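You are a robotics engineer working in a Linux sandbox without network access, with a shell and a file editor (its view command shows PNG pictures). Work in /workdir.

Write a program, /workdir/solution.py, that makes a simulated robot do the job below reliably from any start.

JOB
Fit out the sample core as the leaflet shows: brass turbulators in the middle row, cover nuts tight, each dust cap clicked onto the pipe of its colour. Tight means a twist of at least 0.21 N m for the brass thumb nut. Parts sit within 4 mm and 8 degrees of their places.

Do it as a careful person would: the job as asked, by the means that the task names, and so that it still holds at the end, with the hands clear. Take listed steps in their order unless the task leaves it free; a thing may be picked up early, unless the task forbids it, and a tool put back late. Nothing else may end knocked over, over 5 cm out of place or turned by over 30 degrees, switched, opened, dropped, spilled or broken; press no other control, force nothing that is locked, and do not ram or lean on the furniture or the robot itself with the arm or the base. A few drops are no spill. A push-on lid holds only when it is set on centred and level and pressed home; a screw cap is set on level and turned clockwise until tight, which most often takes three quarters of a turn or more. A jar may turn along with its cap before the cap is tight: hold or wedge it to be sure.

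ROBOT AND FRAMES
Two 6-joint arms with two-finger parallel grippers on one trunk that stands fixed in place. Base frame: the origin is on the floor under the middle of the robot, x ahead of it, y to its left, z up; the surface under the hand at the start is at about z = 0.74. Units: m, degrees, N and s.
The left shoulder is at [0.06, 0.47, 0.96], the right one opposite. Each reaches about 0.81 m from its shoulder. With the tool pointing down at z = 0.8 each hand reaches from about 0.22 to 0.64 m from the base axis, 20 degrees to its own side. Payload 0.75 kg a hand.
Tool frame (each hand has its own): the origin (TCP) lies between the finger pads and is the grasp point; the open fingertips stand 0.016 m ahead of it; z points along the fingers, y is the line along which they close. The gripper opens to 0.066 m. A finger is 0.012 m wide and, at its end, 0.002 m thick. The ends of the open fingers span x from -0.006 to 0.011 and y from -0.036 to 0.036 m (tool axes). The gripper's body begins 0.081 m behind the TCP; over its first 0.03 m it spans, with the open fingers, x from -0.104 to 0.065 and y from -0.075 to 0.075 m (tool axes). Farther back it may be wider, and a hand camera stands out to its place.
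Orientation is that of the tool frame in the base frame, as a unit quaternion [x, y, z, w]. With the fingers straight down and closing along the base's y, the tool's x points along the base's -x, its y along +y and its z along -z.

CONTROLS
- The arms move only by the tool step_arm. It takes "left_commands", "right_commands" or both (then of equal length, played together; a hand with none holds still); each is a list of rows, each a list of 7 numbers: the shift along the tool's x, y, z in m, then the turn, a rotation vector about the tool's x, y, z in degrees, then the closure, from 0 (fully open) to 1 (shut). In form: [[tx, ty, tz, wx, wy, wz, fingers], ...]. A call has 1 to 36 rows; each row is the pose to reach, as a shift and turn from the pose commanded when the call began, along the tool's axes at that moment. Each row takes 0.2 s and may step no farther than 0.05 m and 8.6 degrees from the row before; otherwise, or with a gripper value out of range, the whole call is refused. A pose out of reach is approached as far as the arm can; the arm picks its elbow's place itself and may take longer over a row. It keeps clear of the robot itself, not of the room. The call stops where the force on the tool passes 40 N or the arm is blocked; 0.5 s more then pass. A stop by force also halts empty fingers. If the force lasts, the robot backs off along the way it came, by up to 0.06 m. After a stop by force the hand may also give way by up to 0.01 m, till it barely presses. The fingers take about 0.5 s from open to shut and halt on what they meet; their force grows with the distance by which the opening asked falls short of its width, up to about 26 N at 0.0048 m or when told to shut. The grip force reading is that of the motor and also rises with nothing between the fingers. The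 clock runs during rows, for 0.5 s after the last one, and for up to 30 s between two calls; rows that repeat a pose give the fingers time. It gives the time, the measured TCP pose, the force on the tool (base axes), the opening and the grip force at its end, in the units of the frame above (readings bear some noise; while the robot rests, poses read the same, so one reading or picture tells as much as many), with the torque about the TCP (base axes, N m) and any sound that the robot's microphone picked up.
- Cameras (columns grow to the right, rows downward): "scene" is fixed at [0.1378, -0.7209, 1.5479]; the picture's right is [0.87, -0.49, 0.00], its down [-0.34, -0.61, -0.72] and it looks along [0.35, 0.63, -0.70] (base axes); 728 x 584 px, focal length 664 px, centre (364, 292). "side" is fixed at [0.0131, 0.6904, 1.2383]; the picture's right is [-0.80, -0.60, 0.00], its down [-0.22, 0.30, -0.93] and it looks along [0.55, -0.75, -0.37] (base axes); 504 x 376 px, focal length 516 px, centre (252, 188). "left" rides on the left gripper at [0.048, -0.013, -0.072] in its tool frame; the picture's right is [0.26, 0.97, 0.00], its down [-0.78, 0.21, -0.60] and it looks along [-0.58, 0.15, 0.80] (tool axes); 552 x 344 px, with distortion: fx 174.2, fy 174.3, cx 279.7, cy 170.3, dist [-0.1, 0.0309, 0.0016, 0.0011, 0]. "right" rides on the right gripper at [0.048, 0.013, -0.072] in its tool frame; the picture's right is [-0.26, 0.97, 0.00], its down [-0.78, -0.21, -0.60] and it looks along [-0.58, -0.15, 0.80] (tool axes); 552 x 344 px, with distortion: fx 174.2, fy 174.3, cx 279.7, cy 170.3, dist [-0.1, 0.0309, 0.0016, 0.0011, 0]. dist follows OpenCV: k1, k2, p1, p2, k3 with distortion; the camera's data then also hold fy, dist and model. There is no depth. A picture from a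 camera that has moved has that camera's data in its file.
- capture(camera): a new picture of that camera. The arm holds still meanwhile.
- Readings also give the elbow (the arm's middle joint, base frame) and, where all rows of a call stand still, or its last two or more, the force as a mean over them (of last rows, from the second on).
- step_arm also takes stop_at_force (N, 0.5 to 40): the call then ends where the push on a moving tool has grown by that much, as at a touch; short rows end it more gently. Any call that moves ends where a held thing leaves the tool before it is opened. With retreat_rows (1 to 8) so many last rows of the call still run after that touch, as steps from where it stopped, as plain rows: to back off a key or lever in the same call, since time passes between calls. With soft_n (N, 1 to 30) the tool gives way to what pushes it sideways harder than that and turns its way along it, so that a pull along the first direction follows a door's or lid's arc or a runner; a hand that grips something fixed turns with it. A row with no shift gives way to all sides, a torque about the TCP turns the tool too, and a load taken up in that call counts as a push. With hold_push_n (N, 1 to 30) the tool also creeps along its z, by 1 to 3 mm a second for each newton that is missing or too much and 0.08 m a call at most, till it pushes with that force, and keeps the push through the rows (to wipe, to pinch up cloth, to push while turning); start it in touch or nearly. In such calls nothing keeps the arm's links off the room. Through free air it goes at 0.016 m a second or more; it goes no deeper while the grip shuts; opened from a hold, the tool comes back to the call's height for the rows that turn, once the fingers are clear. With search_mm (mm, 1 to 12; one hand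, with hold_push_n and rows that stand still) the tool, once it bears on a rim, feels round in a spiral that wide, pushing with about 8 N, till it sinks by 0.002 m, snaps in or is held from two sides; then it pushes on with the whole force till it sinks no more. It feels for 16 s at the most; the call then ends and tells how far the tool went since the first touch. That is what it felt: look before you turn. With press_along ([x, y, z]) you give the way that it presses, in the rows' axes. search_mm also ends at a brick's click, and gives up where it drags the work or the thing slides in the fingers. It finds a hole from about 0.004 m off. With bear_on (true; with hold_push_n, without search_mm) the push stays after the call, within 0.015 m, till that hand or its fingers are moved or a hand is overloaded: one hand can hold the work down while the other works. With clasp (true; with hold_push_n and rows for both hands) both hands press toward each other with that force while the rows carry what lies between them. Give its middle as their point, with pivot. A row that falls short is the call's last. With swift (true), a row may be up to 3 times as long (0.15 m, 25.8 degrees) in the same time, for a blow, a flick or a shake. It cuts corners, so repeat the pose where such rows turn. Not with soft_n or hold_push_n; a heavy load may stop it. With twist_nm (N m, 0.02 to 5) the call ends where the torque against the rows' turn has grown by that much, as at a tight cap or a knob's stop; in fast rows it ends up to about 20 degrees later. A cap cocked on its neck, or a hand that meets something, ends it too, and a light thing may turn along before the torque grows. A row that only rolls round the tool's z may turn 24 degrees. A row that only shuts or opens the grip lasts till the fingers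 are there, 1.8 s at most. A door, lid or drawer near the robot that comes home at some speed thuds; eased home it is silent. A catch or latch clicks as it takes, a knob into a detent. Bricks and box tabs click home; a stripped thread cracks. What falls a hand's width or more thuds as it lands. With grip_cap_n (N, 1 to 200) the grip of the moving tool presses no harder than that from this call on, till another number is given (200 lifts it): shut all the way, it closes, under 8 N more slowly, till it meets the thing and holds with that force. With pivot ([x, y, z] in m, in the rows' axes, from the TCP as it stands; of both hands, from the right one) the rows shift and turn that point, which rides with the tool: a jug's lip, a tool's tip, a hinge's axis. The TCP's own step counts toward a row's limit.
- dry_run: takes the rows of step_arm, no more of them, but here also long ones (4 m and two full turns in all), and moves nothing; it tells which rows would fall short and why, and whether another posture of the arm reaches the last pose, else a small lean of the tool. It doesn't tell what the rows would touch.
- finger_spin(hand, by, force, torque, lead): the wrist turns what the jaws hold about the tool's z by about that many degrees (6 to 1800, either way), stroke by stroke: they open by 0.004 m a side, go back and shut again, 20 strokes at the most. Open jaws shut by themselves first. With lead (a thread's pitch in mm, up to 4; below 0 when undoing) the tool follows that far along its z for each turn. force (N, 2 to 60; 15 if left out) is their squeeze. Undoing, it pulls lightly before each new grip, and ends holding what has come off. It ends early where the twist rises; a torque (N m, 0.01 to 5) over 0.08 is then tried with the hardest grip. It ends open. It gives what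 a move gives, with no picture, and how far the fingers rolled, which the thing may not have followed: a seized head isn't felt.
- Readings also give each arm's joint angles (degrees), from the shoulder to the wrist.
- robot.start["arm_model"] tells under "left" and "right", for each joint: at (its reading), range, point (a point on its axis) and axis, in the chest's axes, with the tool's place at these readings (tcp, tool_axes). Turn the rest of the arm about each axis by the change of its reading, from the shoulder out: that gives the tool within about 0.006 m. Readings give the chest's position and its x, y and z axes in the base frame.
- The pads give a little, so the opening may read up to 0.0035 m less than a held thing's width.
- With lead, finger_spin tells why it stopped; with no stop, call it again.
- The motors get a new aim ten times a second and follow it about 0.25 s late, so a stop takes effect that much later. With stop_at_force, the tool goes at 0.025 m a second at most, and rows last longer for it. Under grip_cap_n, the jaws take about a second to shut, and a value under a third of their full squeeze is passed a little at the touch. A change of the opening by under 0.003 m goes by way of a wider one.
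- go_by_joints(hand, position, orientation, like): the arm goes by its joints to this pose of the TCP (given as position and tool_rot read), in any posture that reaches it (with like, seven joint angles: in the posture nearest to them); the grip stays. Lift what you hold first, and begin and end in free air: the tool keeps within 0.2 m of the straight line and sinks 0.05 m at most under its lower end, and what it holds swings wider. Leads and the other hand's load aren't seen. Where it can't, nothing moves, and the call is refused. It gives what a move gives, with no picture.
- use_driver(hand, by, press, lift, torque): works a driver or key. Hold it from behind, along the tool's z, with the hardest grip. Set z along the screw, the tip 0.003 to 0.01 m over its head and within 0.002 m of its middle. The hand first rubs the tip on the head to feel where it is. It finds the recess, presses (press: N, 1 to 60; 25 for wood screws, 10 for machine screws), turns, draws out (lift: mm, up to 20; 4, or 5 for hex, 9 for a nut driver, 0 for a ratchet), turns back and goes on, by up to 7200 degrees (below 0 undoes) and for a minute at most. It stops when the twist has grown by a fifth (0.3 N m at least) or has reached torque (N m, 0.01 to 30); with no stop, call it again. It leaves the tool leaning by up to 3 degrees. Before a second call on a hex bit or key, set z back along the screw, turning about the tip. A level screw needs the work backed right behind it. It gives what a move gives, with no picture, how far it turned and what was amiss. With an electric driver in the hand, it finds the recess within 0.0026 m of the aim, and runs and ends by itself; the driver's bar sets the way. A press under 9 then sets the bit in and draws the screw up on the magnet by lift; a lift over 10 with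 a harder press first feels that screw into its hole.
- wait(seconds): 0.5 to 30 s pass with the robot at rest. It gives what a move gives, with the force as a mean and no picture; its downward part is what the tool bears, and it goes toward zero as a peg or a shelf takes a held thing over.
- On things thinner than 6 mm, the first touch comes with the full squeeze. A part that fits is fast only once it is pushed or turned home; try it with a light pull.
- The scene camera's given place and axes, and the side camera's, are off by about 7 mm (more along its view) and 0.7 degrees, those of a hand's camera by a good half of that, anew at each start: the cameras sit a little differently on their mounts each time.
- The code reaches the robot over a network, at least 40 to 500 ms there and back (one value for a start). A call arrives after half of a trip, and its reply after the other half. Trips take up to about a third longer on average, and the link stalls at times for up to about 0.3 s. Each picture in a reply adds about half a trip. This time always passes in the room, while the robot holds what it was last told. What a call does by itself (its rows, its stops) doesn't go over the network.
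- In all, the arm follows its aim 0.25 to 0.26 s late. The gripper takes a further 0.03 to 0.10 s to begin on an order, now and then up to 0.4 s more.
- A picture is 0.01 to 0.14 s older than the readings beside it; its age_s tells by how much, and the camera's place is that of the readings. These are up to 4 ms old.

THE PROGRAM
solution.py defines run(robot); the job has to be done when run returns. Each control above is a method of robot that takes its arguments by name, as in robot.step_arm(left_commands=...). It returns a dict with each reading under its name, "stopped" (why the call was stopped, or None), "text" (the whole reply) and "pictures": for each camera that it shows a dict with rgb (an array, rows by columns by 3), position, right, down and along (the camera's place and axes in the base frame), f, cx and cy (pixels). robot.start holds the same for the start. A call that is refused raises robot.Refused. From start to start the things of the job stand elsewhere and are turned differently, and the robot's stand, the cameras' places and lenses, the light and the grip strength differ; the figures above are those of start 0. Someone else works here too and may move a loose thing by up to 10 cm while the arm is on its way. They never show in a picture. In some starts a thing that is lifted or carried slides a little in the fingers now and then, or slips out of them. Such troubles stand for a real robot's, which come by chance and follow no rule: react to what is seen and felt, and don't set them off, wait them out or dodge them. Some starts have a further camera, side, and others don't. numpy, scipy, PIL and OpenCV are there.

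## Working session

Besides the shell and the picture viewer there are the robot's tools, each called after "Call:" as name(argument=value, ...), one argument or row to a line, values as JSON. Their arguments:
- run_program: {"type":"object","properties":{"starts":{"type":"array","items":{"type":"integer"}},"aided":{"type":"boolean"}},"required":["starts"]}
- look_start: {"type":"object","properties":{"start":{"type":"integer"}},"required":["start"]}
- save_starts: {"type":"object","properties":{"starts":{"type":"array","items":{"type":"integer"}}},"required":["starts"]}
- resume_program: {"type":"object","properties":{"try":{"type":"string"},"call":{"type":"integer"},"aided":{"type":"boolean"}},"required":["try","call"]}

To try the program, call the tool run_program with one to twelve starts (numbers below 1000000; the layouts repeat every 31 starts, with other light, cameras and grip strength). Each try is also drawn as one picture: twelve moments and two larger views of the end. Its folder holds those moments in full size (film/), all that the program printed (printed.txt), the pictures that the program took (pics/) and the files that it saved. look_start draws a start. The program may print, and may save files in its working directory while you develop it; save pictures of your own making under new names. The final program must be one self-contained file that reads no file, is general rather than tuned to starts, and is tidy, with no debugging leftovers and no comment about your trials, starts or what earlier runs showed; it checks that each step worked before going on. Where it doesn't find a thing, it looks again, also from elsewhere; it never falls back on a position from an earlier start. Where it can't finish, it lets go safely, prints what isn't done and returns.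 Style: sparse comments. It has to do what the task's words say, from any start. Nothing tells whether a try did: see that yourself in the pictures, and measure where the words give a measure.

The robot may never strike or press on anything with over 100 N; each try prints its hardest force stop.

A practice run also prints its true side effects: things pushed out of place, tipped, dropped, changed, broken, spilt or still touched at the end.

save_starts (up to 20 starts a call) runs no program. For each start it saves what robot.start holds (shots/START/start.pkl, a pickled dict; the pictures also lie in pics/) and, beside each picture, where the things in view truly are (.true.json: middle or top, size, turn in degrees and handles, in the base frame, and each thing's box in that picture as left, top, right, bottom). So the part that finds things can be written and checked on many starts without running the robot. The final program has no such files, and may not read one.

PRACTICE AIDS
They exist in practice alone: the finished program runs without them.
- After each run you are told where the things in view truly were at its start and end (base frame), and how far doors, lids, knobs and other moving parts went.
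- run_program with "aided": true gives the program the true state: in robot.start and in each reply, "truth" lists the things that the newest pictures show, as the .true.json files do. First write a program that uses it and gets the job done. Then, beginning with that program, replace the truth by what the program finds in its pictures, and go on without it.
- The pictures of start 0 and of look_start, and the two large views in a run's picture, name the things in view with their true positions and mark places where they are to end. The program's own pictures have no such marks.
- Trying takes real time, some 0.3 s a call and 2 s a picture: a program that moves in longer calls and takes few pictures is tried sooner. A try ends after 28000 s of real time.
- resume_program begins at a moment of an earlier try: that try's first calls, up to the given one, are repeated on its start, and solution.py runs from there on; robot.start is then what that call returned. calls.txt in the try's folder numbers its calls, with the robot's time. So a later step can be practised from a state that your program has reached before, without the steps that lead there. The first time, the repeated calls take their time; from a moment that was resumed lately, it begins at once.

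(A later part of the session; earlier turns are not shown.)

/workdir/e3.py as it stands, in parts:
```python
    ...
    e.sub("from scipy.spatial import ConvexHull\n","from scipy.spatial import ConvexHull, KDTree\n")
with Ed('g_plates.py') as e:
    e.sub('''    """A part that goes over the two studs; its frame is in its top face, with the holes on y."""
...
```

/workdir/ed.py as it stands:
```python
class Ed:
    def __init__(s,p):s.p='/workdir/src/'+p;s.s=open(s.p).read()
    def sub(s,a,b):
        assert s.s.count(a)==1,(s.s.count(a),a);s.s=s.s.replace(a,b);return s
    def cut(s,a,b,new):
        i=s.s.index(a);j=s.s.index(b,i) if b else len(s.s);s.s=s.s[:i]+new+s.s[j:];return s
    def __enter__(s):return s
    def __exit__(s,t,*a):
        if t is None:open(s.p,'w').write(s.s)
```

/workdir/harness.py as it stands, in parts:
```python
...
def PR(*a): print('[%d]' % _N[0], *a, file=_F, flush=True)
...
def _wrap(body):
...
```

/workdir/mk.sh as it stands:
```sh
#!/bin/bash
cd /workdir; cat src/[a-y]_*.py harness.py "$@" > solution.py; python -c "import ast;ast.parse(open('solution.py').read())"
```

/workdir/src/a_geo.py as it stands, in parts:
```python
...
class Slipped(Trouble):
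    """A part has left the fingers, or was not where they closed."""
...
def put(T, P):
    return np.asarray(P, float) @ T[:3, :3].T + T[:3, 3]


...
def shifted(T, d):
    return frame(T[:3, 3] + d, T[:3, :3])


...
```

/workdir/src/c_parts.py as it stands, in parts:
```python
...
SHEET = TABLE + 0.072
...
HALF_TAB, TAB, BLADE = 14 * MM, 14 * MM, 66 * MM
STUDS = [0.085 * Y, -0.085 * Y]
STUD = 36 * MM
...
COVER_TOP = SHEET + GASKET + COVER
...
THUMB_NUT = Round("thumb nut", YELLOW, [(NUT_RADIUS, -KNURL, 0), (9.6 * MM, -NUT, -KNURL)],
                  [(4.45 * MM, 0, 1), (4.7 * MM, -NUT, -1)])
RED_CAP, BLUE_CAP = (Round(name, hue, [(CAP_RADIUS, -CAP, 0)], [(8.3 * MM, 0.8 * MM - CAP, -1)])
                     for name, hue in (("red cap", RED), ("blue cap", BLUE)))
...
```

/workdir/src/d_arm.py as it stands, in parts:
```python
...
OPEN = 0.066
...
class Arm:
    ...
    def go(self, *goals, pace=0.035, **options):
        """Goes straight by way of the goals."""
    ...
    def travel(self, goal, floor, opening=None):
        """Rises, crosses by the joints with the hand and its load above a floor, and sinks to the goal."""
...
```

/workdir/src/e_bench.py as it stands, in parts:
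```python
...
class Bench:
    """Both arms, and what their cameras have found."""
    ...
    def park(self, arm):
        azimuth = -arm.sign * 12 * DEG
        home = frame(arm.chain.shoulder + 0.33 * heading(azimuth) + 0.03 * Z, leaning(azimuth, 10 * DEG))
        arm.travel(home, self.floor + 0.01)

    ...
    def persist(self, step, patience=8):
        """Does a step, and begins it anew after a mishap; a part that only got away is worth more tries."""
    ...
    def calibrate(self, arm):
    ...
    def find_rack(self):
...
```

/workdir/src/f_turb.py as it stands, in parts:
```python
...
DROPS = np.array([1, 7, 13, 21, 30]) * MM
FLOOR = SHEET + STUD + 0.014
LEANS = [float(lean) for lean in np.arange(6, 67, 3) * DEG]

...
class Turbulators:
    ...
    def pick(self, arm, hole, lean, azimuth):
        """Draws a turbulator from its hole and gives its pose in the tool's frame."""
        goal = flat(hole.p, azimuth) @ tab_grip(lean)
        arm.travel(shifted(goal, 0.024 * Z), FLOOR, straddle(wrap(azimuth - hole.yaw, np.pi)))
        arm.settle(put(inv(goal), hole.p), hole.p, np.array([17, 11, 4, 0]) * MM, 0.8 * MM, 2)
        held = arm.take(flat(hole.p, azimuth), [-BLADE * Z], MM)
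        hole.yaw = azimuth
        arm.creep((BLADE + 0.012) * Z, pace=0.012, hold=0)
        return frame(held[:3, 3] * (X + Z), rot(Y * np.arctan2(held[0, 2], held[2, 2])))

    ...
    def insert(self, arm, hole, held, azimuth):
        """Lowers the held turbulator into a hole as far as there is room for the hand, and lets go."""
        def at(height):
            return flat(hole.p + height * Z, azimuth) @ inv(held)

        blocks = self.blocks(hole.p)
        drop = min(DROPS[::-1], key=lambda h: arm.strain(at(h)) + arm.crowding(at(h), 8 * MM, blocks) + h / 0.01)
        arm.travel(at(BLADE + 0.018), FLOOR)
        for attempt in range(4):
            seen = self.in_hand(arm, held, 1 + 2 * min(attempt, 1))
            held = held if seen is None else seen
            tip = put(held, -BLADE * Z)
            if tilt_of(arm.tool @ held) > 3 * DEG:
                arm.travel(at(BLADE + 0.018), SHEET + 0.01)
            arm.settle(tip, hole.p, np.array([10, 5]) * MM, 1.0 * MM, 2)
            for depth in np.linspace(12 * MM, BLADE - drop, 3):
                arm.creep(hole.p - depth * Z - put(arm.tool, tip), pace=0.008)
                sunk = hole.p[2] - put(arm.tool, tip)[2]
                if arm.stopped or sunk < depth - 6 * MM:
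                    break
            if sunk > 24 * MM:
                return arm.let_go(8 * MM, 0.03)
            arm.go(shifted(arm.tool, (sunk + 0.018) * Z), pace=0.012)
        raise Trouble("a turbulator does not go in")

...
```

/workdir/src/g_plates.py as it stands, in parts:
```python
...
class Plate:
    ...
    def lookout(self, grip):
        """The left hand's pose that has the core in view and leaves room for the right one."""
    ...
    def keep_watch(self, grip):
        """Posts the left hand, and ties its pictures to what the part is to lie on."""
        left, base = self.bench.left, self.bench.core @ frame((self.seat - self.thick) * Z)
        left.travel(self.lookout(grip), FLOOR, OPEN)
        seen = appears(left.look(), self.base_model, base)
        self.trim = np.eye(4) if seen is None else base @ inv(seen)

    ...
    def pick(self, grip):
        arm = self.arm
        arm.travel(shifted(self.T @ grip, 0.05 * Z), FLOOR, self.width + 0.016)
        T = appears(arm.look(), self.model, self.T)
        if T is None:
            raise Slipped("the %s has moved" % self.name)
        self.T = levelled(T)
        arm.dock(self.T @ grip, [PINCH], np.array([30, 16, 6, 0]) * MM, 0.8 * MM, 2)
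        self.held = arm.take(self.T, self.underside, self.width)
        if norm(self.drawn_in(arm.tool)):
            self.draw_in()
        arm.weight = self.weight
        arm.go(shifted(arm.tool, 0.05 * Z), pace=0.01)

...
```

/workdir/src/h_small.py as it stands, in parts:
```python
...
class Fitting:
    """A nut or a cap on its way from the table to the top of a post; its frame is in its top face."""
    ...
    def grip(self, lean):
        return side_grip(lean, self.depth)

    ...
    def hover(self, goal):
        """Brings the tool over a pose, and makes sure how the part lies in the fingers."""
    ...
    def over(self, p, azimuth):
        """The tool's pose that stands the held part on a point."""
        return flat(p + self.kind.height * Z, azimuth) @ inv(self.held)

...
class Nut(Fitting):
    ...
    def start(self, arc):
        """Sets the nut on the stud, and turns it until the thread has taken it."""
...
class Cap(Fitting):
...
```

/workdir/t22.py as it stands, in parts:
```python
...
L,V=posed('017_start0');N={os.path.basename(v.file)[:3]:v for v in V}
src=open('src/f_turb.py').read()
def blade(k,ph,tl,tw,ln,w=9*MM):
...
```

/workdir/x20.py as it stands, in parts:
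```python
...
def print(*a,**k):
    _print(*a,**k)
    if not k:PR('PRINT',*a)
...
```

```bash
cd /workdir && cat src/h_small.py src/i_run.py
```

```text
# ---------------------------------------------------------------- nuts and caps

PITCH, TIGHT = 1.25 * MM, 0.21
FORWARD, BACKWARD = 54 * DEG, -36 * DEG


@functools.cache
def side_grip(lean, depth):
    """The tool's pose on an upright round thing, in the frame of its top face, with the fingertips this far down it."""
    T = tab_grip(lean)
    return frame(-(T[:3, :3] @ PAD) * (X + Y) + (T[2, 3] - TIP_GAP - depth) * Z, T[:3, :3])


def circling(radius):
    """A level path that winds out to a radius and back."""
    return [radius * np.sin(a / 4) ** 2 * heading(a) for a in np.linspace(0, 2 * TURN, 21 if radius else 1)]


class Fitting:
    """A nut or a cap on its way from the table to the top of a post; its frame is in its top face."""

    def __init__(self, bench, kind, post):
        self.bench, self.kind, self.post = bench, kind, post
        self.top = put(bench.core, post)
        self.wide, self.azimuths = 2 * kind.radius + 0.014, np.arange(0, 360, 10) * DEG
        self.arm = self.held = None
        self.misses = []

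    def grip(self, lean):
        return side_grip(lean, self.depth)

    def grip_on(self, part, azimuth, lean):
        """The tool's pose on a loose part."""
        tips = (self.kind.height - self.depth, self.kind.radius - 6.5 * MM, 2.5 * MM)[part.turns]
        return flat([*part.p[:2], part.floor + tips], azimuth) @ side_grip(lean, 0.0)

    def veiled(self, arm, part, azimuth, lean):
        """How much of a part is hidden from the hand that waits over it."""
        eye = (self.grip_on(part, azimuth, lean) @ arm.mount)[:3, 3] + 0.04 * Z
        return part.veiled(eye, self.bench.all_blocks(part))

    def drawback(self, arm, part, lean, azimuth):
        """What speaks against a grip: a poor view, or its likeness to one that has failed."""
        unlike = np.array([norm(leaning(azimuth, lean) - R) for R in self.misses])
        return 12 * self.veiled(arm, part, azimuth, lean) ** 2 + 3 * np.exp(-(unlike / 0.6) ** 2).sum()

    def pick(self, arm, part, azimuth, lean):
        self.arm, bench = arm, self.bench
        self.misses.append(leaning(azimuth, lean))
        seen = self.veiled(arm, part, azimuth, lean) > 0.55 and bench.examine(part, True)
        bench.call_on(arm)
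        arm.travel(shifted(self.grip_on(part, azimuth, lean), 0.04 * Z), bench.floor, self.wide)
        seen = seen or bench.confirm(part, arm.look(), True)
        bench.lying.remove(seen)
        azimuth += wrap(seen.yaw - part.yaw)
        arm.dock(self.grip_on(seen, azimuth, lean), [PAD], np.array([26, 14, 5, 0]) * MM, 0.8 * MM, 2)
        T = seen.T if seen.turns == 1 else Loose(self.kind, seen.p, azimuth, seen.turns).T
        across = put(inv(arm.tool) @ T, self.kind.rims)[:, 1]
        self.held = shifted(arm.take(T, self.kind.rims, np.ptp(across) - MM), -(across.min() + across.max()) / 2 * Y)
        self.misses.pop()
        arm.go(shifted(arm.tool, 0.04 * Z), pace=0.012, hold=0)

    def hover(self, goal):
        """Brings the tool over a pose, and makes sure how the part lies in the fingers."""
        arm = self.arm
        arm.travel(shifted(goal, 0.025 * Z), self.bench.floor)
        view, T = arm.look(), inv(arm.mount) @ self.held
        across = np.maximum(1 - unit(inv(T)[:3, 3]) ** 2, 0.25)
        sigma = np.r_[across * (2 * MM, 0.4 * MM, 2 * MM), 0.5 * DEG, 2 * DEG, 1e-3]
        fits = [refine(view, self.kind.model, start, sigma)
                for start in (T, search(view, self.kind.model, T, np.diag(1.5 * sigma), MM, 200))]
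        self.held = arm.mount @ max(fits, key=lambda fit: fit.count + 5 * (fit is fits[0])).T
        view.hide(put(inv(arm.mount) @ self.held, self.kind.rims), 2)
        return view

    def over(self, p, azimuth):
        """The tool's pose that stands the held part on a point."""
        return flat(p + self.kind.height * Z, azimuth) @ inv(self.held)

    def put_down(self, part, azimuth, lean):
        R = leaning(azimuth, lean)

        def goal():
            return frame(part.p - R @ put(self.held, -self.kind.wall / 2 * Z), R)

        self.hover(goal())
        self.arm.dock(goal(), [PAD], np.array([14, 6, 1, -2, -3]) * MM, 3 * MM, 0)
        self.arm.let_go(self.wide, 0.04)
        self.bench.remember(part)

    def ways_to_move(self, part, righting):
        """Azimuth and lean of each grip on a part, the lean to put it down with, and how it lies to the hand then."""
        carries = [] if righting else [(lean, lean) for lean in np.arange(BACKWARD, 64 * DEG, 0.9 * self.azimuths[1])]
        for azimuth in part.yaw + np.arange(4) * TURN / 4 if part.turns == 1 else self.azimuths:
            for lean, after in [(BACKWARD, FORWARD), (FORWARD, BACKWARD)] + carries:
                x, y, z = np.rint(rot((lean - after) * Y) @ rot(-azimuth * Z) @ part.T[:3, 2]).astype(int)
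                if lean == after or 1 - z < part.turns:
                    yield azimuth, lean, after, np.arctan2(y, x), 1 - z

    def plan_move_to(self, part, place, blocks):
        """How to bring a part to a place; one that has fallen over is given a quarter turn on the way, if it can be."""
        def effort(arm, part, azimuth, lean):
            return arm.effort(self.grip_on(part, azimuth, lean), self.wide, blocks) + ((lean - 20 * DEG) / (50 * DEG)) ** 2

        @functools.cache
        def sequel(yaw, turns):
            return 8 + best(Loose(self.kind, place, yaw, turns), True)[0] if turns else 0

        @functools.cache
        def ending(arm, lean, skew, turns):
            ends = [(effort(arm, end, azimuth, lean), end, azimuth)
                    for azimuth in self.azimuths for end in [Loose(self.kind, place, azimuth + skew, turns)]]
            return min(((cost + sequel(round(end.yaw % TURN, 6) * (turns == 1), turns), end, azimuth, lean)
                        for cost, end, azimuth in ends if cost < np.inf), key=lambda end: end[0], default=(np.inf,))

        def best(part, righting):
            picks = [(effort(arm, part, azimuth, lean), arm, (part, azimuth, lean), then)
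                     for arm in self.bench.arms for azimuth, lean, *then in self.ways_to_move(part, righting)]
            return min(((cost + end[0] + (0 if righting else self.drawback(arm, part, pick[2], pick[1])), arm, pick, end[1:])
                        for cost, arm, pick, then in picks if cost < np.inf for end in [ending(arm, *then)]),
                       key=lambda plan: plan[0], default=(np.inf,))

        return best(part, False)

    def plan_move(self, part):
        blocks, plans = self.bench.all_blocks(part), []
        for place in [*self.bench.free_places(blocks)] + ([part.p] if part.turns else []):
            plans.append(self.plan_move_to(part, place, blocks))
            if plans[-1][0] < 8 + 8 * part.turns:
                break
        return min(plans, key=lambda plan: plan[0])

    def ferry(self, parts):
        """Moves one of the parts to a roomy place; in a tight spot the fingers open less and grip higher."""
        snug, plans = copy.copy(self), []
        snug.wide, snug.depth, snug.azimuths = self.wide - 6 * MM, self.depth - 3.5 * MM, np.arange(0, 360, 5) * DEG
        for mover in (self, snug):
            plans += [(cost + 2 * (mover is snug), mover, plan) for cost, *plan in map(mover.plan_move, parts)]
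            cost, mover, plan = min(plans, key=lambda plan: plan[0])
            if cost < 10 + 8 * parts[0].turns:
                break
        if cost == np.inf:
            raise Trouble("the %s is out of reach" % self.kind.name)
        mover.pick(plan[0], *plan[1])
        mover.put_down(*plan[2])

    def fetch(self):
        """Picks the part up with the arm and the lean that suit its place, and gives the azimuth to begin with.

        A part that has fallen over, or that only the other arm reaches, is first set upright between the arms.
        """
        bench = self.bench
        bench.find_round(self.kind)
        ends = {(arm, lean): self.way_on(arm, lean) for arm in bench.arms for lean in LEANS}
        least = min(cost for cost, _ in ends.values())
        if least == np.inf:
            raise Trouble("the place of the %s is out of reach" % self.kind.name)
        for moves in range(5):
            parts = bench.find_round(self.kind)
            plans = [(cost + first, (arm, part, pick, lean), azimuth) for (arm, lean), (cost, azimuth) in ends.items()
                     if cost < least + 8 for part in parts if not part.turns
                     for first, pick in [arm.face(part.p + self.kind.wall / 2 * Z, self.grip(lean), bench.all_blocks(part),
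                                                  lambda _: self.wide, functools.partial(self.drawback, arm, part, lean))]]
            cost, pick, azimuth = min(plans, key=lambda plan: plan[0], default=(np.inf, None, None))
            if cost < least + 10 or moves and cost < np.inf:
                self.pick(*pick)
                return azimuth
            self.ferry([bench.examine(part) if part.turns else part for part in parts])
        raise Trouble("the %s does not come to stand within reach" % self.kind.name)

    def approach(self, azimuth):
        """Lowers the held part until it all but touches the post."""
        seat = frame((GASKET + COVER) * Z)
        cover = appears(self.hover(self.over(self.top, azimuth)), covered_model, self.bench.core @ seat)
        if cover is not None:
            self.top = put(cover @ inv(seat), self.post)
        self.arm.dock(self.over(self.top, azimuth), put(self.held, [-self.kind.height * Z]),
                      np.array([16, 10, 6, 4]) * MM, 0.5 * MM, 3)
        self.arm.go(self.over(self.top - MM * Z, azimuth), pace=0.003, hold=1, lag=KEPT)

    def rub(self, radius, azimuth, force):
        """Circles the held part on the post's top, bearing lightly on it."""
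        self.arm.go(*[self.over(self.top + d - MM * Z, azimuth) for d in circling(radius)], pace=0.003, lag=KEPT, press=force)

    def foot(self):
        """Where the held part's foot is, from the post's top."""
        return put(self.arm.tool @ self.held, -self.kind.height * Z) - self.top


class Nut(Fitting):
    depth, turned = 10.5 * MM, None

    def arc(self, arm, lean):
        """The azimuths through which the hand can swing about the stud, clockwise."""
        blocks, runs = self.bench.all_blocks(), [[]]
        for azimuth in arm.bearing(self.top) + np.arange(66, -67, -6) * DEG:
            T = flat(self.top + 6 * MM * Z, azimuth) @ self.grip(lean)
            if arm.bowed(T) and arm.strain(shifted(T, 0.012 * Z)) < 3.3 and arm.crowding(T, self.wide, blocks) < 1:
                runs[-1].append(azimuth)
            else:
                runs.append([])
        return max(runs, key=len)

    def way_on(self, arm, lean):
        arc = self.arc(arm, lean)
        return (200 / len(arc) + (lean / (40 * DEG)) ** 2, arc) if len(arc) > 9 else (np.inf, None)

    def holds(self, azimuth):
        """Whether the stud keeps the nut from being shifted sideways."""
        feet = []
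        for side in (1, -1, 0):
            self.arm.go(self.over(self.top + 5 * MM * side * heading(azimuth + TURN / 4), azimuth), pace=0.003, lag=KEPT)
            feet.append(self.foot())
        self.dbg('span %.1f' % (norm(feet[0] - feet[1]) / MM))
        return norm(feet[0] - feet[1]) < 5.5 * MM

    def start(self, arc):
        """Sets the nut on the stud, and turns it until the thread has taken it."""
        arm = self.arm
        for radius in np.array([0, 2.5, 3.5, 3, 4.5]) * MM:
            self.approach(arc[0])
            self.rub(radius, arc[0], 2.5)
            arm.follow(arm.joints([self.over(self.top - MM * Z, azimuth) for azimuth in arc]), press=2.5)
            self.dbg('first')
            if self.holds(arc[-1]):
                self.turned = arc[0] - arc[-1]
                return arm.let_go(self.wide - 0.003)
        raise Trouble("a thumb nut does not take the thread")

    def stroke(self, arc, lean, twist):
        """Grips the nut at the start of an arc and turns it through that; True if this twist stops it."""
        arm, grip = self.arm, self.grip(lean)
        middle = self.top + (NUT - min(PITCH * self.turned / TURN, STUD - GASKET - COVER - MM) - MM) * Z
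        now = arc[0] - (arc[0] + 0.5 - yaw_of(arm.tool @ inv(grip))) % TURN + 0.5
        back = np.linspace(now, arc[0], 2 + int(abs(now - arc[0]) / (7 * DEG)))
        arm.follow(arm.joints([flat(middle + MM * Z, azimuth) @ grip for azimuth in back]), 1 - (self.wide - 0.003) / OPEN)
        arm.grip(0, rows=3)
        if abs(arm.opening - 2 * NUT_RADIUS) > 6 * MM:
            self.turned = None
            raise Slipped("the thumb nut is not on its stud")
        A = arm.tool @ inv(grip)
        arm.follow(arm.joints([flat(middle, azimuth) @ grip for azimuth in arc[1:]]), hold=1, twist_nm=twist)
        B, stopped = arm.tool @ inv(grip), "torque" in (arm.stopped or "")
        turn = wrap(yaw_of(A) - yaw_of(B))
        self.turned += turn
        if turn > 40 * DEG and not stopped:  # the gripped nut leads the hand round the stud's true axis
            R = rot(-turn * Z)[:2, :2]
            axis = np.linalg.solve(np.eye(2) - R, B[:2, 3] - R @ A[:2, 3])
            self.top[:2] += 0.6 * np.clip(axis - self.top[:2], -3 * MM, 3 * MM)
        self.dbg('stroke %.0f %.0f %s %.2f' % (self.turned / DEG, turn / DEG, stopped, twist))
        arm.grip(self.wide - 0.003, rows=2)
        return stopped

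    def tighten(self):
        """Runs the nut down in long strokes, tightens it in short ones, and makes sure of the twist."""
        lean = min(LEANS, key=lambda lean: self.way_on(self.arm, lean)[0])
        arc = self.arc(self.arm, lean)
        if self.arm.tool[2, 3] > self.top[2] + 0.03:
            self.arm.travel(flat(self.top + NUT * Z, arc[0]) @ self.grip(lean), self.bench.floor, self.wide)
        shorts = [np.linspace(arc[0], arc[0] - 34 * DEG, 10) - ahead for ahead in np.array([0, 10, 20]) * DEG]
        while self.turned < 6.05 * TURN:
            if self.stroke(arc, lean, 0.15) and self.turned > 5.6 * TURN:
                break
        for _ in range(4):
            for short in 2 * shorts:
                self.stroke(short, lean, 0.5)
            if any(self.stroke(short, lean, TIGHT + 0.02) for short in shorts):
                return
        raise Trouble("a thumb nut does not get tight")

    def fit(self):
        if self.turned is None:
            self.start(self.fetch())
        self.tighten()
        self.arm.let_go(self.wide, 0.04)
        self.bench.wanted.remove(self.kind)
        self.bench.standing.append(block(frame(self.top), (0, 0), 7 * MM, NUT_RADIUS))


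class Cap(Fitting):
    depth, way = 9 * MM, None

    def __init__(self, bench, kind):
        super().__init__(bench, kind, bench.pipe_for(kind))

    def way_on(self, arm, lean):
        cost, azimuth = arm.face(self.top + 4 * MM * Z, self.grip(lean), self.bench.all_blocks(), lambda _: self.wide)
        return cost + (lean / (35 * DEG)) ** 2, azimuth

    def slip_on(self, azimuth):
        """Lowers the cap over the pipe, circling lightly while it rests on the rim."""
        for radius, force in ((0, 3), (2, 3.5), (3, 4.5), (4, 5.5), (5, 6.5)):
            self.rub(radius * MM, azimuth, force)
            self.dbg('slip')
            if self.foot()[2] < -3 * MM:
                self.arm.go(self.over(self.top - 10 * MM * Z, azimuth), pace=0.003, lag=KEPT, press=2)
                self.dbg('on')
                if self.foot()[2] < -6.5 * MM:
                    return True
        return False

    def press(self, forces):
        """Presses down ever harder until the cap snaps on or the hand slides, then eases off short of a pull."""
        arm, start = self.arm, self.arm.tool
        for force in forces:
            arm.push(force)
            self.dbg('press %d' % force)
            if self.clicked() or norm((arm.tool - start)[:3, 3]) > 9 * MM:
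                break
        arm.push(5)
        self.dbg('eased')

    def clicked(self):
        return self.arm.heard.rfind("snap") > self.arm.heard.rfind("pop")

    def thumb(self, azimuth, lean):
        """Presses on the cap's top with the shut fingertips; off its middle it cocks, so several spots are tried."""
        arm = self.arm
        for spot in [0 * Z, 0 * Z, *ring(2.5 * MM, 4)]:
            if self.clicked():
                break
            goal = tip_grip(self.top + spot + (CAP - 12 * MM) * Z, azimuth, lean, 0.0)
            arm.travel(shifted(goal, 0.02 * Z), self.top[2] + 0.02, 0.0)
            arm.dock(goal, [PINCH], np.array([12, 6, 2, -2]) * MM, 2 * MM, 0)
            self.press((10, 16, 22))
            arm.go(shifted(arm.tool, 0.03 * Z), pace=0.012)

    def set_on(self, azimuth):
        """Presses the held cap on; one that does not click is drawn back and let go, so that it sits straight."""
        arm = self.arm
        for _ in range(3):
            arm.heard = ""
            self.approach(azimuth)
            if self.slip_on(azimuth):
                self.press((8, 12, 16, 20))
                if not self.clicked():
                    arm.go(shifted(arm.tool, min(8 * MM, -7 * MM - self.foot()[2]) * Z), pace=0.003)
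                    self.dbg('again')
                arm.let_go(self.wide - 0.004, 0.04)
                self.dbg('released')
                return azimuth, np.arccos(-self.held[2, 2])
        raise Trouble("the %s does not go over its pipe" % self.kind.name)

    def fit(self):
        if self.way is None:
            self.way = self.set_on(self.fetch())
            self.bench.wanted.remove(self.kind)
            self.bench.standing.append(block(frame(self.top), (0, 0), CAP - 12 * MM, CAP_RADIUS))
        self.thumb(*self.way)
        if not self.clicked():
            raise Trouble("the %s is on its pipe, but no click was heard" % self.kind.name)


# ---------------------------------------------------------------- the job

def run(robot):
    bench = Bench(robot)

    def calibrate():
        for arm in bench.arms[::-1]:
            bench.persist(lambda: bench.calibrate(arm))

    stages = [
        [("finding the core", calibrate)],
        [("turbulators", lambda: Turbulators(bench).fit())],
        [("gasket", lambda: bench.persist(Gasket(bench).fit))],
        [("cover", lambda: bench.persist(Cover(bench).fit))],
        [(side + " thumb nut", lambda stud=stud: bench.persist(Nut(bench, THUMB_NUT, stud + STUD * Z).fit))
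         for side, stud in zip(("right", "left"), STUDS[::-1])],
        [(kind.name, lambda kind=kind: bench.persist(Cap(bench, kind).fit)) for kind in (RED_CAP, BLUE_CAP)]]
    undone = []
    for stage in stages:
        if undone:
            undone += [name for name, _ in stage]
            continue
        for name, step in stage:
            try:
                step()
            except (Trouble, robot.Refused) as trouble:
                print("%s: %s" % (name, trouble))
                undone.append(name)
    with contextlib.suppress(Trouble, robot.Refused):
        bench.park(bench.busy)
    print("Not done: " + ", ".join(undone) if undone else "The core is fitted out.")
```

```bash
cd /workdir && cat harness.py x12.py x20.py x22.py x23.py
```

```text
# ---- development harness
import pickle as _pk, time as _tm, traceback as _tb
np.set_printoptions(precision=2, suppress=True, linewidth=220)
_F = open('log.txt', 'w'); _LOG = []; _MV = []; _N = [0]
def PR(*a): print('[%d]' % _N[0], *a, file=_F, flush=True)
class _Rb:
    def __init__(s, r): s.r = r; s.start = r.start; s.Refused = r.Refused; s.truth = r.start.get('truth')
    def __getattr__(s, k):
        f = getattr(s.r, k)
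        def call(**kw):
            r = f(**kw); _N[0] += 1
            if r.get('truth'): s.truth = r['truth']
            if k != 'capture':
                ex = [l for l in r['text'].split('\n') if l and not l.startswith(('time_s', 'left_', 'right_', 'chest', 'left joints', 'right joints', 'truth', 'stops so far'))]
                if ex or r['stopped']: PR('   >>', k, r['stopped'], str(ex)[:500])
            return r
        return call
_look = Arm.look
def _l(s, *a, **k):
    v = _look(s, *a, **k)
    _LOG.append(dict(n=_N[0], side=s.side, rgb=v.rgb, read=v.read, pose=v.pose, q=v.q, tool=s.tool, mount=s.mount, opening=s.opening, f=v.f, c=v.c, dist=v.dist, truth=getattr(s.robot, 'truth', None)))
    return v
Arm.look = _l
def _rec(s, q0, what, o=''):
    r = s.reply
    _MV.append(dict(n=_N[0], side=s.side, q0=q0, q=s.q, aim=s.aim, way=s.way.copy(), F=s.force, M=r[s.side + '_moment'], rows=what, op=s.opening, t=r['time_s']))
    PR('  mv', s.side[0], what, s.tool[:3, 3] * 1e3, 'q', np.round(s.q / DEG), 'lag', (s.aim - s.q) / DEG, 'F', s.force, 'M', r[s.side + '_moment'], 'op %.1f %.1f' % (s.opening * 1e3, r[s.side + '_gripper_force']), 't', r['time_s'], o or '')
_send, _swing = Arm.send, Arm.swing_to
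def _s(s, aims, closure=None, **o):
    q0 = s.q; r = _send(s, aims, closure, **o); _rec(s, q0, len(aims), o); return r
def _sw(s, aim):
    q0 = s.q; r = _swing(s, aim); _rec(s, q0, 0); return r
Arm.send, Arm.swing_to = _s, _sw
_BENCH = []
_binit = Bench.__init__
def _bi(s, *a): _binit(s, *a); _BENCH.append(s)
Bench.__init__ = _bi
def _wrap(body):
    def run(robot):
        try: body(_Rb(robot))
        except Exception: PR(_tb.format_exc()); print(_tb.format_exc().strip().split("\n")[-1])
        b = _BENCH[-1]
        for e in _LOG: e.pop('rgb')
        _pk.dump(dict(pics=_LOG, moves=_MV, core=b.core, arms={a.side: dict(offset=a.offset, mount=a.mount) for a in b.arms}), open('log.pkl', 'wb'))
    return run
def TR(rb,name='nut'):
    return [(np.round(np.array(t['centre'])*1e3).astype(int).tolist(),t['yaw'],t['tilt']) for t in (rb.truth or []) if name in t['name']]
_pi=Plate.pose_in
def pi(s,v,ex):
    n=len(_FT);r=_pi(s,v,ex);f=max(_FT[n:],key=lambda f:2*f.count-f.shown.sum());_LOG[-1].update(seen=f.T,name=s.name,pose=v.pose,ex=ex,rtool=s.arm.tool,rop=s.arm.opening)
    W=inv(s.bench.core)@v.pose@f.T
    PR('INHAND',s.name,r is not None,untwist(inv(ex)@v.pose@f.T)/sigmas(MM,DEG),f.count,'%.2f'%f.share,'holes',(put(W,s.holes)-STUDS-(STUD-s.hollow)*Z).ravel()*1e3,'op %.1f'%(s.arm.opening*1e3),TR(s.bench.robot,'header '+s.name));return r
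Plate.pose_in=pi
_FT=[];_refine=refine
def refine(*a,**k):
    f=_refine(*a,**k);_FT.append(f);return f
_pl=Plate.plan
def pl(s):
    g=_pl(s);PR('PLAN',s.name,untwist(s.T)/sigmas(MM,DEG),g[:3,3]*1e3,'lean %.0f az %.0f'%(np.degrees(np.arccos(-g[2,2])),np.degrees(np.arctan2(-g[0,1],g[1,1]))),'draw',s.drawn_in(s.T@g));return g
Plate.plan=pl
_appears=appears
def appears(v,m,T,*a):
    r=_appears(v,m,T,*a);PR('APPEARS',None if r is None else untwist(inv(T)@r)/sigmas(MM,DEG),_FT[-1].count,'%.2f'%_FT[-1].share);_LOG[-1].update(app=(getattr(m,'__name__',''),_FT[-1].T));return r
_fp=Fitting.pick
def fp(s,arm,p,az,lean):
    PR('PICK',s.kind.name,arm.side,p.p*1e3,'t%d yaw %.0f lean %.0f az %.0f'%(p.turns,p.yaw/DEG,lean/DEG,az/DEG));_fp(s,arm,p,az,lean)
Fitting.pick=fp
_fh=Fitting.hover
def fh(s,g):
    h=s.held;v=_fh(s,g);_LOG[-1].update(held=s.held,name=s.kind.name);PR('HOVER',g[:3,3]*1e3,untwist(inv(h)@s.held)/sigmas(MM,DEG),[(f.count,round(f.share,2)) for f in _FT[-2:]]);return v
Fitting.hover=fh
_pd=Fitting.put_down
def pd(s,p,az,lean):
    PR('PUT',p.p*1e3,'t%d yaw %.0f lean %.0f az %.0f'%(p.turns,wrap(p.yaw)/DEG,lean/DEG,az/DEG));_pd(s,p,az,lean)
Fitting.put_down=pd
_sg=Loose.sight
def sg(s,v,lead):
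    r=_sg(s,v,lead);_LOG[-1].setdefault('sights',[]).append((s.kind.name,s.p,s.yaw,s.turns))
    PR('SIGHT',s.kind.name,s.p[:2]*1e3,'d %.2f'%norm(v.pose[:3,3]-s.p),np.array([2*f.count-f.shown.sum() for f in _FT[-10:]]),r and 't%d yaw %.0f %s'%(r.turns,r.yaw/DEG,(r.p-s.p)[:2]*1e3),[t for t in TR(_BENCH[-1].robot,s.kind.name.split()[-1]) if norm(np.array(t[0][:2])-s.p[:2]*1e3)<30]);return r
Loose.sight=sg
_fhd=Bench.free_hand
def fhd(s):
    import sys;PR('TROUBLE',repr(sys.exc_info()[1]));_fhd(s)
Bench.free_hand=fhd
_fa=Fitting.approach
def fa(s,az):
    _fa(s,az);s.dbg('docked')
Fitting.approach=fa
def fn(s,w):
    a=s.arm;r=a.reply
    if w=='gripped':return
    if a.robot.truth is not None and (not w.startswith('stroke') or (s.turned or 0)>2000*DEG):a.look()
    if w.startswith('stroke') and s.turned<2000*DEG and 'True' not in w:return
    PR('NOTE',w,(put(a.tool@s.held,-s.kind.height*Z)-s.top)*1e3,'op %.1f'%(a.opening*1e3),'Fo',np.round(a.force),'M',r[a.side+'_moment'],'lag',(a.aim-a.q)[3:]/DEG,[t for t in TR(a.robot,s.kind.name.split()[-1]) if t[0][2]>790 and abs(t[0][1]-s.top[1]*1e3)<40])
Fitting.dbg=fn
def TY(rb,p):
    return [(np.round(np.array(t['centre'])*1e3).astype(int).tolist(),t['yaw'],t['tilt']) for t in (rb.truth or []) if 'turb' in t['name'] and norm(np.array(t['centre'][:2])-p[:2])<.02]
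def ODD(rb):
    return [(t['name'][:11],np.round(np.array(t['centre'])*1e3).astype(int).tolist(),t['yaw'],t['tilt']) for t in (rb.truth or []) if t['tilt']>3]
_mv=Turbulators.carry
def mv(s,arm,a,b,*plan):
    H=s.slots+s.tubes;PR('MOVE',arm.side,H.index(a),H.index(b)-12,a.metal,np.array(plan)/DEG,'skew %.0f'%(wrap(plan[1]-a.yaw,np.pi)/DEG));_mv(s,arm,a,b,*plan)
Turbulators.carry=mv
_tih=Turbulators.in_hand
def tih(s,arm,held,d):
    h=_tih(s,arm,held,d);PR('BLADE',None if h is None else (put(inv(held)@h,-BLADE*Z)+BLADE*Z)*1e3,'%.2f'%_CL[-1],'op %.1f'%(arm.opening*1e3),ODD(arm.robot));_LOG[-1].update(held=held);return h
Turbulators.in_hand=tih
_CL=[];_match=match
def match(*a):
    r=_match(*a);_CL.append(r[1]);return r
_st=Turbulators.shows_tab
def st(s,v,hole,around=12):
    n=len(_CL);r=_st(s,v,hole,around);PR('TAB',(s.slots+s.tubes).index(hole)-12,r,'%.2f'%max(_CL[n:]));return r
Turbulators.shows_tab=st
_ps=Bench.persist
def ps(s,step,*a):
    r=_ps(s,step,*a)
    if getattr(step,'__name__','')=='fit':PR('DONE',type(step.__self__).__name__,'t',s.busy.reply['time_s'],ODD(s.robot))
    return r
Bench.persist=ps
_print=print
def print(*a,**k):
    _print(*a,**k)
    if not k:PR('PRINT',*a)
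run=_wrap(run)
def body(robot):
    B=Bench(robot);L,R=B.arms
    B.calibrate(R);B.calibrate(L);B.find_rack();B.wanted=[]
    for P in (Gasket,Cover):
        try:B.persist(P(B).fit);PR('DONE',P.name)
        except Trouble as e:print(P.name,e)
    print('end')
run=_wrap(body)
_cp=Cap.press
def cp(s,forces):
    if forces[0]==8 and s.kind is _THUMBED[0]:return
    _cp(s,forces)
Cap.press=cp
_THUMBED=[None]
def appears(*a):return None
def body(robot):
    B=Bench(robot);L,R=B.arms
    B.calibrate(R);B.calibrate(L);B.find_rack();B.wanted=[RED_CAP,BLUE_CAP]
    top=B.core@frame(GASKET*Z+COVER*Z);B.standing+=[block(top,HALF_COVER,0),block(top,(0,0),NOZZLE,NOZZLE_RADIUS)]+[block(B.core@frame(s+STUD*Z),(0,0),7*MM,NUT_RADIUS) for s in STUDS]
    B.covered=True
    _THUMBED[0]=(RED_CAP,BLUE_CAP)[int(robot.start['left_position'][0]*1e4)%2]
    PR('THUMBED',_THUMBED[0].name)
    for k in (RED_CAP,BLUE_CAP):
        try:B.persist(Cap(B,k).fit)
        except Trouble as e:print(k.name,e)
    B.park(B.busy)
    print('end')
run=_wrap(body)
```

```bash
cd /workdir && cp -r src src_bak6 && python - <<'E'
from ed import Ed
with Ed('f_turb.py') as e:
    e.sub("FLOOR = SHEET + STUD + 0.014\n","")
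    e.sub("arm.travel(shifted(goal, 0.024 * Z), FLOOR, straddle","arm.travel(shifted(goal, 0.024 * Z), self.bench.floor, straddle")
    e.sub("arm.travel(at(BLADE + 0.018), FLOOR)","arm.travel(at(BLADE + 0.018), self.bench.floor)")
with Ed('g_plates.py') as e:
    e.sub("left.travel(self.lookout(grip), FLOOR, OPEN)","left.travel(self.lookout(grip), self.bench.floor, OPEN)")
    e.sub("0.05 * Z), FLOOR, self.width","0.05 * Z), self.bench.floor, self.width")
E
grep -n FLOOR src/*.py
cat > x24.py <<'E'
_DROP=[0]
_ap2=Fitting.approach
def ap2(s,az):
    if _DROP[0]%2==0 and s.kind in _DK:
        _DK.remove(s.kind)
        rng=np.random.default_rng(int(s.bench.robot.start['left_position'][0]*1e5)+len(_DK))
        d=np.array([rng.uniform(-.035,.035),np.sign(s.post[1])*rng.uniform(.045,.06),0.0])
        p=put(s.bench.core,d*1.0);p[2]=COVER_TOP+rng.uniform(.012,.04)
        s.hover(s.over(p,az));s.arm.go(s.over(p,az),pace=.01)
        PR('DROP',p*1e3)
        s.arm.grip(s.wide)
        raise Slipped('dropped')
    _ap2(s,az)
Fitting.approach=ap2
_DK=[THUMB_NUT,RED_CAP]
def body(robot):
    B=Bench(robot);L,R=B.arms
    B.calibrate(R);B.calibrate(L);B.find_rack()
    for P in (Gasket,Cover):
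        B.persist(P(B).fit)
    n=Nut(B,THUMB_NUT,STUDS[int(robot.start['left_position'][0]*1e4)%2]+STUD*Z)
    n.tighten=lambda:None
    try:B.persist(n.fit)
    except Trouble as e:print('nut',e)
    try:B.persist(Cap(B,RED_CAP).fit)
    except Trouble as e:print('cap',e)
    B.park(B.busy)
    print('end')
run=_wrap(body)
E
./mk.sh x12.py x24.py
```

```text
(no output)
```

Call:
run_program(
  starts=[3,8,14,21],
  aided=true,
)

```text
start 3: the program ran to its end; ended at 376 s after 236 calls; force stops 1, the hardest at 40 N; side effects: none; picture: runs/046_start3/film.png
truly, at the start (base frame, m): steel turbulator middle [0.481, 0.258, 0.786], turned -104.0 degrees; steel turbulator middle [0.474, 0.178, 0.786], turned -95.0 degrees; steel turbulator middle [0.527, 0.254, 0.786], turned -86.0 degrees; steel turbulator middle [0.523, 0.214, 0.786], turned -104.0 degrees; steel turbulator middle [0.569, 0.21, 0.786], turned -95.0 degrees; steel turbulator middle [0.566, 0.17, 0.786], turned -86.0 degrees; steel turbulator middle [0.618, 0.246, 0.786], turned -104.0 degrees; steel turbulator middle [0.615, 0.207, 0.786], turned -95.0 degrees; brass turbulator middle [0.478, 0.218, 0.786], turned -86.0 degrees; brass turbulator middle [0.52, 0.174, 0.786], turned -104.0 degrees; brass turbulator middle [0.573, 0.25, 0.786], turned -95.0 degrees; header gasket middle [0.462, -0.296, 0.757], turned -81.0 degrees; header cover middle [0.667, -0.319, 0.765], turned -80.0 degrees; brass thumb nut middle [0.363, -0.038, 0.747], turned 89.0 degrees; brass thumb nut middle [0.421, -0.107, 0.747], turned -120.0 degrees; red dust cap middle [0.406, -0.015, 0.748], turned -82.0 degrees
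truly, at the end (base frame, m): steel turbulator middle [0.481, 0.258, 0.786], turned -104.0 degrees; steel turbulator middle [0.474, 0.178, 0.786], turned -95.0 degrees; steel turbulator middle [0.527, 0.254, 0.786], turned -86.0 degrees; steel turbulator middle [0.523, 0.214, 0.786], turned -104.0 degrees; steel turbulator middle [0.569, 0.21, 0.786], turned -95.0 degrees; steel turbulator middle [0.566, 0.17, 0.786], turned -86.0 degrees; steel turbulator middle [0.618, 0.246, 0.786], turned -104.0 degrees; steel turbulator middle [0.615, 0.207, 0.786], turned -95.0 degrees; brass turbulator middle [0.478, 0.218, 0.786], turned -86.0 degrees; brass turbulator middle [0.52, 0.174, 0.786], turned -104.0 degrees; brass turbulator middle [0.573, 0.25, 0.786], turned -95.0 degrees; header gasket middle [0.535, -0.02, 0.813], turned -90.0 degrees; header cover middle [0.536, -0.019, 0.839], turned -90.0 degrees; brass thumb nut middle [0.363, -0.038, 0.747], turned 89.0 degrees; brass thumb nut middle [0.535, 0.065, 0.854], turned 177.0 degrees; red dust cap middle [0.535, 0.115, 0.811], turned -71.0 degrees
Trying again: a pose is out of reach
Trying again: a pose is out of reach
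end

start 8: the program ran to its end; ended at 463 s after 292 calls; force stops 0; side effects: none; picture: runs/046_start8/film.png
truly, at the start (base frame, m): steel turbulator middle [0.476, 0.223, 0.786], turned -104.0 degrees; steel turbulator middle [0.468, 0.143, 0.786], turned -95.0 degrees; steel turbulator middle [0.522, 0.219, 0.786], turned -86.0 degrees; steel turbulator middle [0.518, 0.179, 0.786], turned -104.0 degrees; steel turbulator middle [0.564, 0.174, 0.786], turned -95.0 degrees; steel turbulator middle [0.56, 0.135, 0.786], turned -86.0 degrees; steel turbulator middle [0.613, 0.21, 0.786], turned -104.0 degrees; steel turbulator middle [0.609, 0.17, 0.786], turned -95.0 degrees; brass turbulator middle [0.472, 0.183, 0.786], turned -86.0 degrees; brass turbulator middle [0.514, 0.139, 0.786], turned -104.0 degrees; brass turbulator middle [0.567, 0.214, 0.786], turned -95.0 degrees; header gasket middle [0.496, -0.367, 0.757], turned -91.0 degrees; header cover middle [0.75, -0.349, 0.765], turned -98.0 degrees; brass thumb nut middle [0.416, -0.112, 0.747], turned -35.0 degrees; brass thumb nut middle [0.563, -0.231, 0.747], turned -108.0 degrees; red dust cap middle [0.468, -0.079, 0.748], turned -103.0 degrees
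truly, at the end (base frame, m): steel turbulator middle [0.476, 0.223, 0.786], turned -104.0 degrees; steel turbulator middle [0.468, 0.143, 0.786], turned -95.0 degrees; steel turbulator middle [0.522, 0.219, 0.786], turned -86.0 degrees; steel turbulator middle [0.518, 0.179, 0.786], turned -104.0 degrees; steel turbulator middle [0.564, 0.174, 0.786], turned -95.0 degrees; steel turbulator middle [0.56, 0.135, 0.786], turned -86.0 degrees; steel turbulator middle [0.613, 0.21, 0.786], turned -104.0 degrees; steel turbulator middle [0.609, 0.17, 0.786], turned -95.0 degrees; brass turbulator middle [0.472, 0.183, 0.786], turned -86.0 degrees; brass turbulator middle [0.514, 0.139, 0.786], turned -104.0 degrees; brass turbulator middle [0.567, 0.214, 0.786], turned -95.0 degrees; header gasket middle [0.585, -0.069, 0.813], turned -90.0 degrees; header cover middle [0.585, -0.069, 0.839], turned -90.0 degrees; brass thumb nut middle [0.562, -0.025, 0.847], turned -1.0 degrees; brass thumb nut middle [0.563, -0.231, 0.747], turned -108.0 degrees; red dust cap middle [0.585, 0.065, 0.811], turned 129.0 degrees
Trying again: a part slipped from the left hand
Trying again: the place of the thumb nut is out of reach
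Trying again: the place of the thumb nut is out of reach
nut the place of the thumb nut is out of reach
Trying again: a part slipped from the left hand
end

start 14: the program ran to its end; ended at 449 s after 267 calls; force stops 0; side effects: none; picture: runs/046_start14/film.png
truly, at the start (base frame, m): steel turbulator middle [0.425, 0.208, 0.786], turned -93.0 degrees; steel turbulator middle [0.433, 0.129, 0.786], turned -84.0 degrees; steel turbulator middle [0.471, 0.213, 0.786], turned -75.0 degrees; steel turbulator middle [0.475, 0.173, 0.786], turned -93.0 degrees; steel turbulator middle [0.521, 0.177, 0.786], turned -84.0 degrees; steel turbulator middle [0.525, 0.138, 0.786], turned -75.0 degrees; steel turbulator middle [0.563, 0.222, 0.786], turned -93.0 degrees; steel turbulator middle [0.567, 0.182, 0.786], turned -84.0 degrees; brass turbulator middle [0.429, 0.169, 0.786], turned -75.0 degrees; brass turbulator middle [0.479, 0.133, 0.786], turned -93.0 degrees; brass turbulator middle [0.517, 0.217, 0.786], turned -84.0 degrees; header gasket middle [0.37, -0.353, 0.757], turned -80.0 degrees; header cover middle [0.657, -0.336, 0.765], turned -88.0 degrees; brass thumb nut middle [0.535, -0.221, 0.747], turned -91.0 degrees; brass thumb nut middle [0.341, -0.065, 0.747], turned 52.0 degrees; red dust cap middle [0.422, -0.187, 0.748], turned -159.0 degrees
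truly, at the end (base frame, m): steel turbulator middle [0.425, 0.208, 0.786], turned -93.0 degrees; steel turbulator middle [0.433, 0.129, 0.786], turned -84.0 degrees; steel turbulator middle [0.471, 0.213, 0.786], turned -75.0 degrees; steel turbulator middle [0.475, 0.173, 0.786], turned -93.0 degrees; steel turbulator middle [0.521, 0.177, 0.786], turned -84.0 degrees; steel turbulator middle [0.525, 0.138, 0.786], turned -75.0 degrees; steel turbulator middle [0.563, 0.222, 0.786], turned -93.0 degrees; steel turbulator middle [0.567, 0.182, 0.786], turned -84.0 degrees; brass turbulator middle [0.429, 0.169, 0.786], turned -75.0 degrees; brass turbulator middle [0.479, 0.133, 0.786], turned -93.0 degrees; brass turbulator middle [0.517, 0.217, 0.786], turned -84.0 degrees; header gasket middle [0.535, -0.07, 0.813], turned -90.0 degrees; header cover middle [0.535, -0.07, 0.839], turned -90.0 degrees; brass thumb nut middle [0.535, -0.221, 0.747], turned -91.0 degrees; brass thumb nut middle [0.535, 0.015, 0.855], turned 39.0 degrees; red dust cap middle [0.535, 0.065, 0.812], turned -162.0 degrees
Trying again: a pose is out of reach
Trying again: a part slipped from the left hand
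end

start 21: the program ran to its end; ended at 428 s after 259 calls; force stops 0; side effects: none; picture: runs/046_start21/film.png
truly, at the start (base frame, m): steel turbulator middle [0.404, 0.216, 0.786], turned -66.0 degrees; steel turbulator middle [0.448, 0.15, 0.786], turned -57.0 degrees; steel turbulator middle [0.443, 0.242, 0.786], turned -48.0 degrees; steel turbulator middle [0.465, 0.208, 0.786], turned -66.0 degrees; steel turbulator middle [0.503, 0.233, 0.786], turned -57.0 degrees; steel turbulator middle [0.525, 0.2, 0.786], turned -48.0 degrees; steel turbulator middle [0.52, 0.292, 0.786], turned -66.0 degrees; steel turbulator middle [0.541, 0.259, 0.786], turned -57.0 degrees; brass turbulator middle [0.426, 0.183, 0.786], turned -48.0 degrees; brass turbulator middle [0.486, 0.175, 0.786], turned -66.0 degrees; brass turbulator middle [0.481, 0.267, 0.786], turned -57.0 degrees; header gasket middle [0.528, -0.34, 0.757], turned -79.0 degrees; header cover middle [0.723, -0.29, 0.765], turned -67.0 degrees; brass thumb nut middle [0.485, -0.054, 0.747], turned -79.0 degrees; brass thumb nut middle [0.48, -0.108, 0.747], turned 1.0 degrees; red dust cap middle [0.481, 0.003, 0.748], turned -116.0 degrees
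truly, at the end (base frame, m): steel turbulator middle [0.404, 0.216, 0.786], turned -66.0 degrees; steel turbulator middle [0.448, 0.15, 0.786], turned -57.0 degrees; steel turbulator middle [0.443, 0.242, 0.786], turned -48.0 degrees; steel turbulator middle [0.465, 0.208, 0.786], turned -66.0 degrees; steel turbulator middle [0.503, 0.233, 0.786], turned -57.0 degrees; steel turbulator middle [0.525, 0.2, 0.786], turned -48.0 degrees; steel turbulator middle [0.52, 0.292, 0.786], turned -66.0 degrees; steel turbulator middle [0.541, 0.259, 0.786], turned -57.0 degrees; brass turbulator middle [0.426, 0.183, 0.786], turned -48.0 degrees; brass turbulator middle [0.486, 0.175, 0.786], turned -66.0 degrees; brass turbulator middle [0.481, 0.267, 0.786], turned -57.0 degrees; header gasket middle [0.586, -0.019, 0.813], turned -90.0 degrees; header cover middle [0.586, -0.02, 0.839], turned -90.0 degrees; brass thumb nut middle [0.585, 0.065, 0.855], turned -130.0 degrees; brass thumb nut middle [0.48, -0.108, 0.747], turned 1.0 degrees; red dust cap middle [0.585, 0.115, 0.811], turned -110.0 degrees
Trying again: a pose is out of reach
Trying again: a pose is out of reach
end
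```

```bash
cd /workdir && for s in 3 8 14 21; do echo == $s; grep -vE "^\[[0-9]+\]\s+mv|INHAND|NOTE stroke" runs/046_start$s/log.txt | sed -n '/DONE Cover/,$p' | cut -c1-220; done
```

```text
== 3
== 8
== 14
== 21
```

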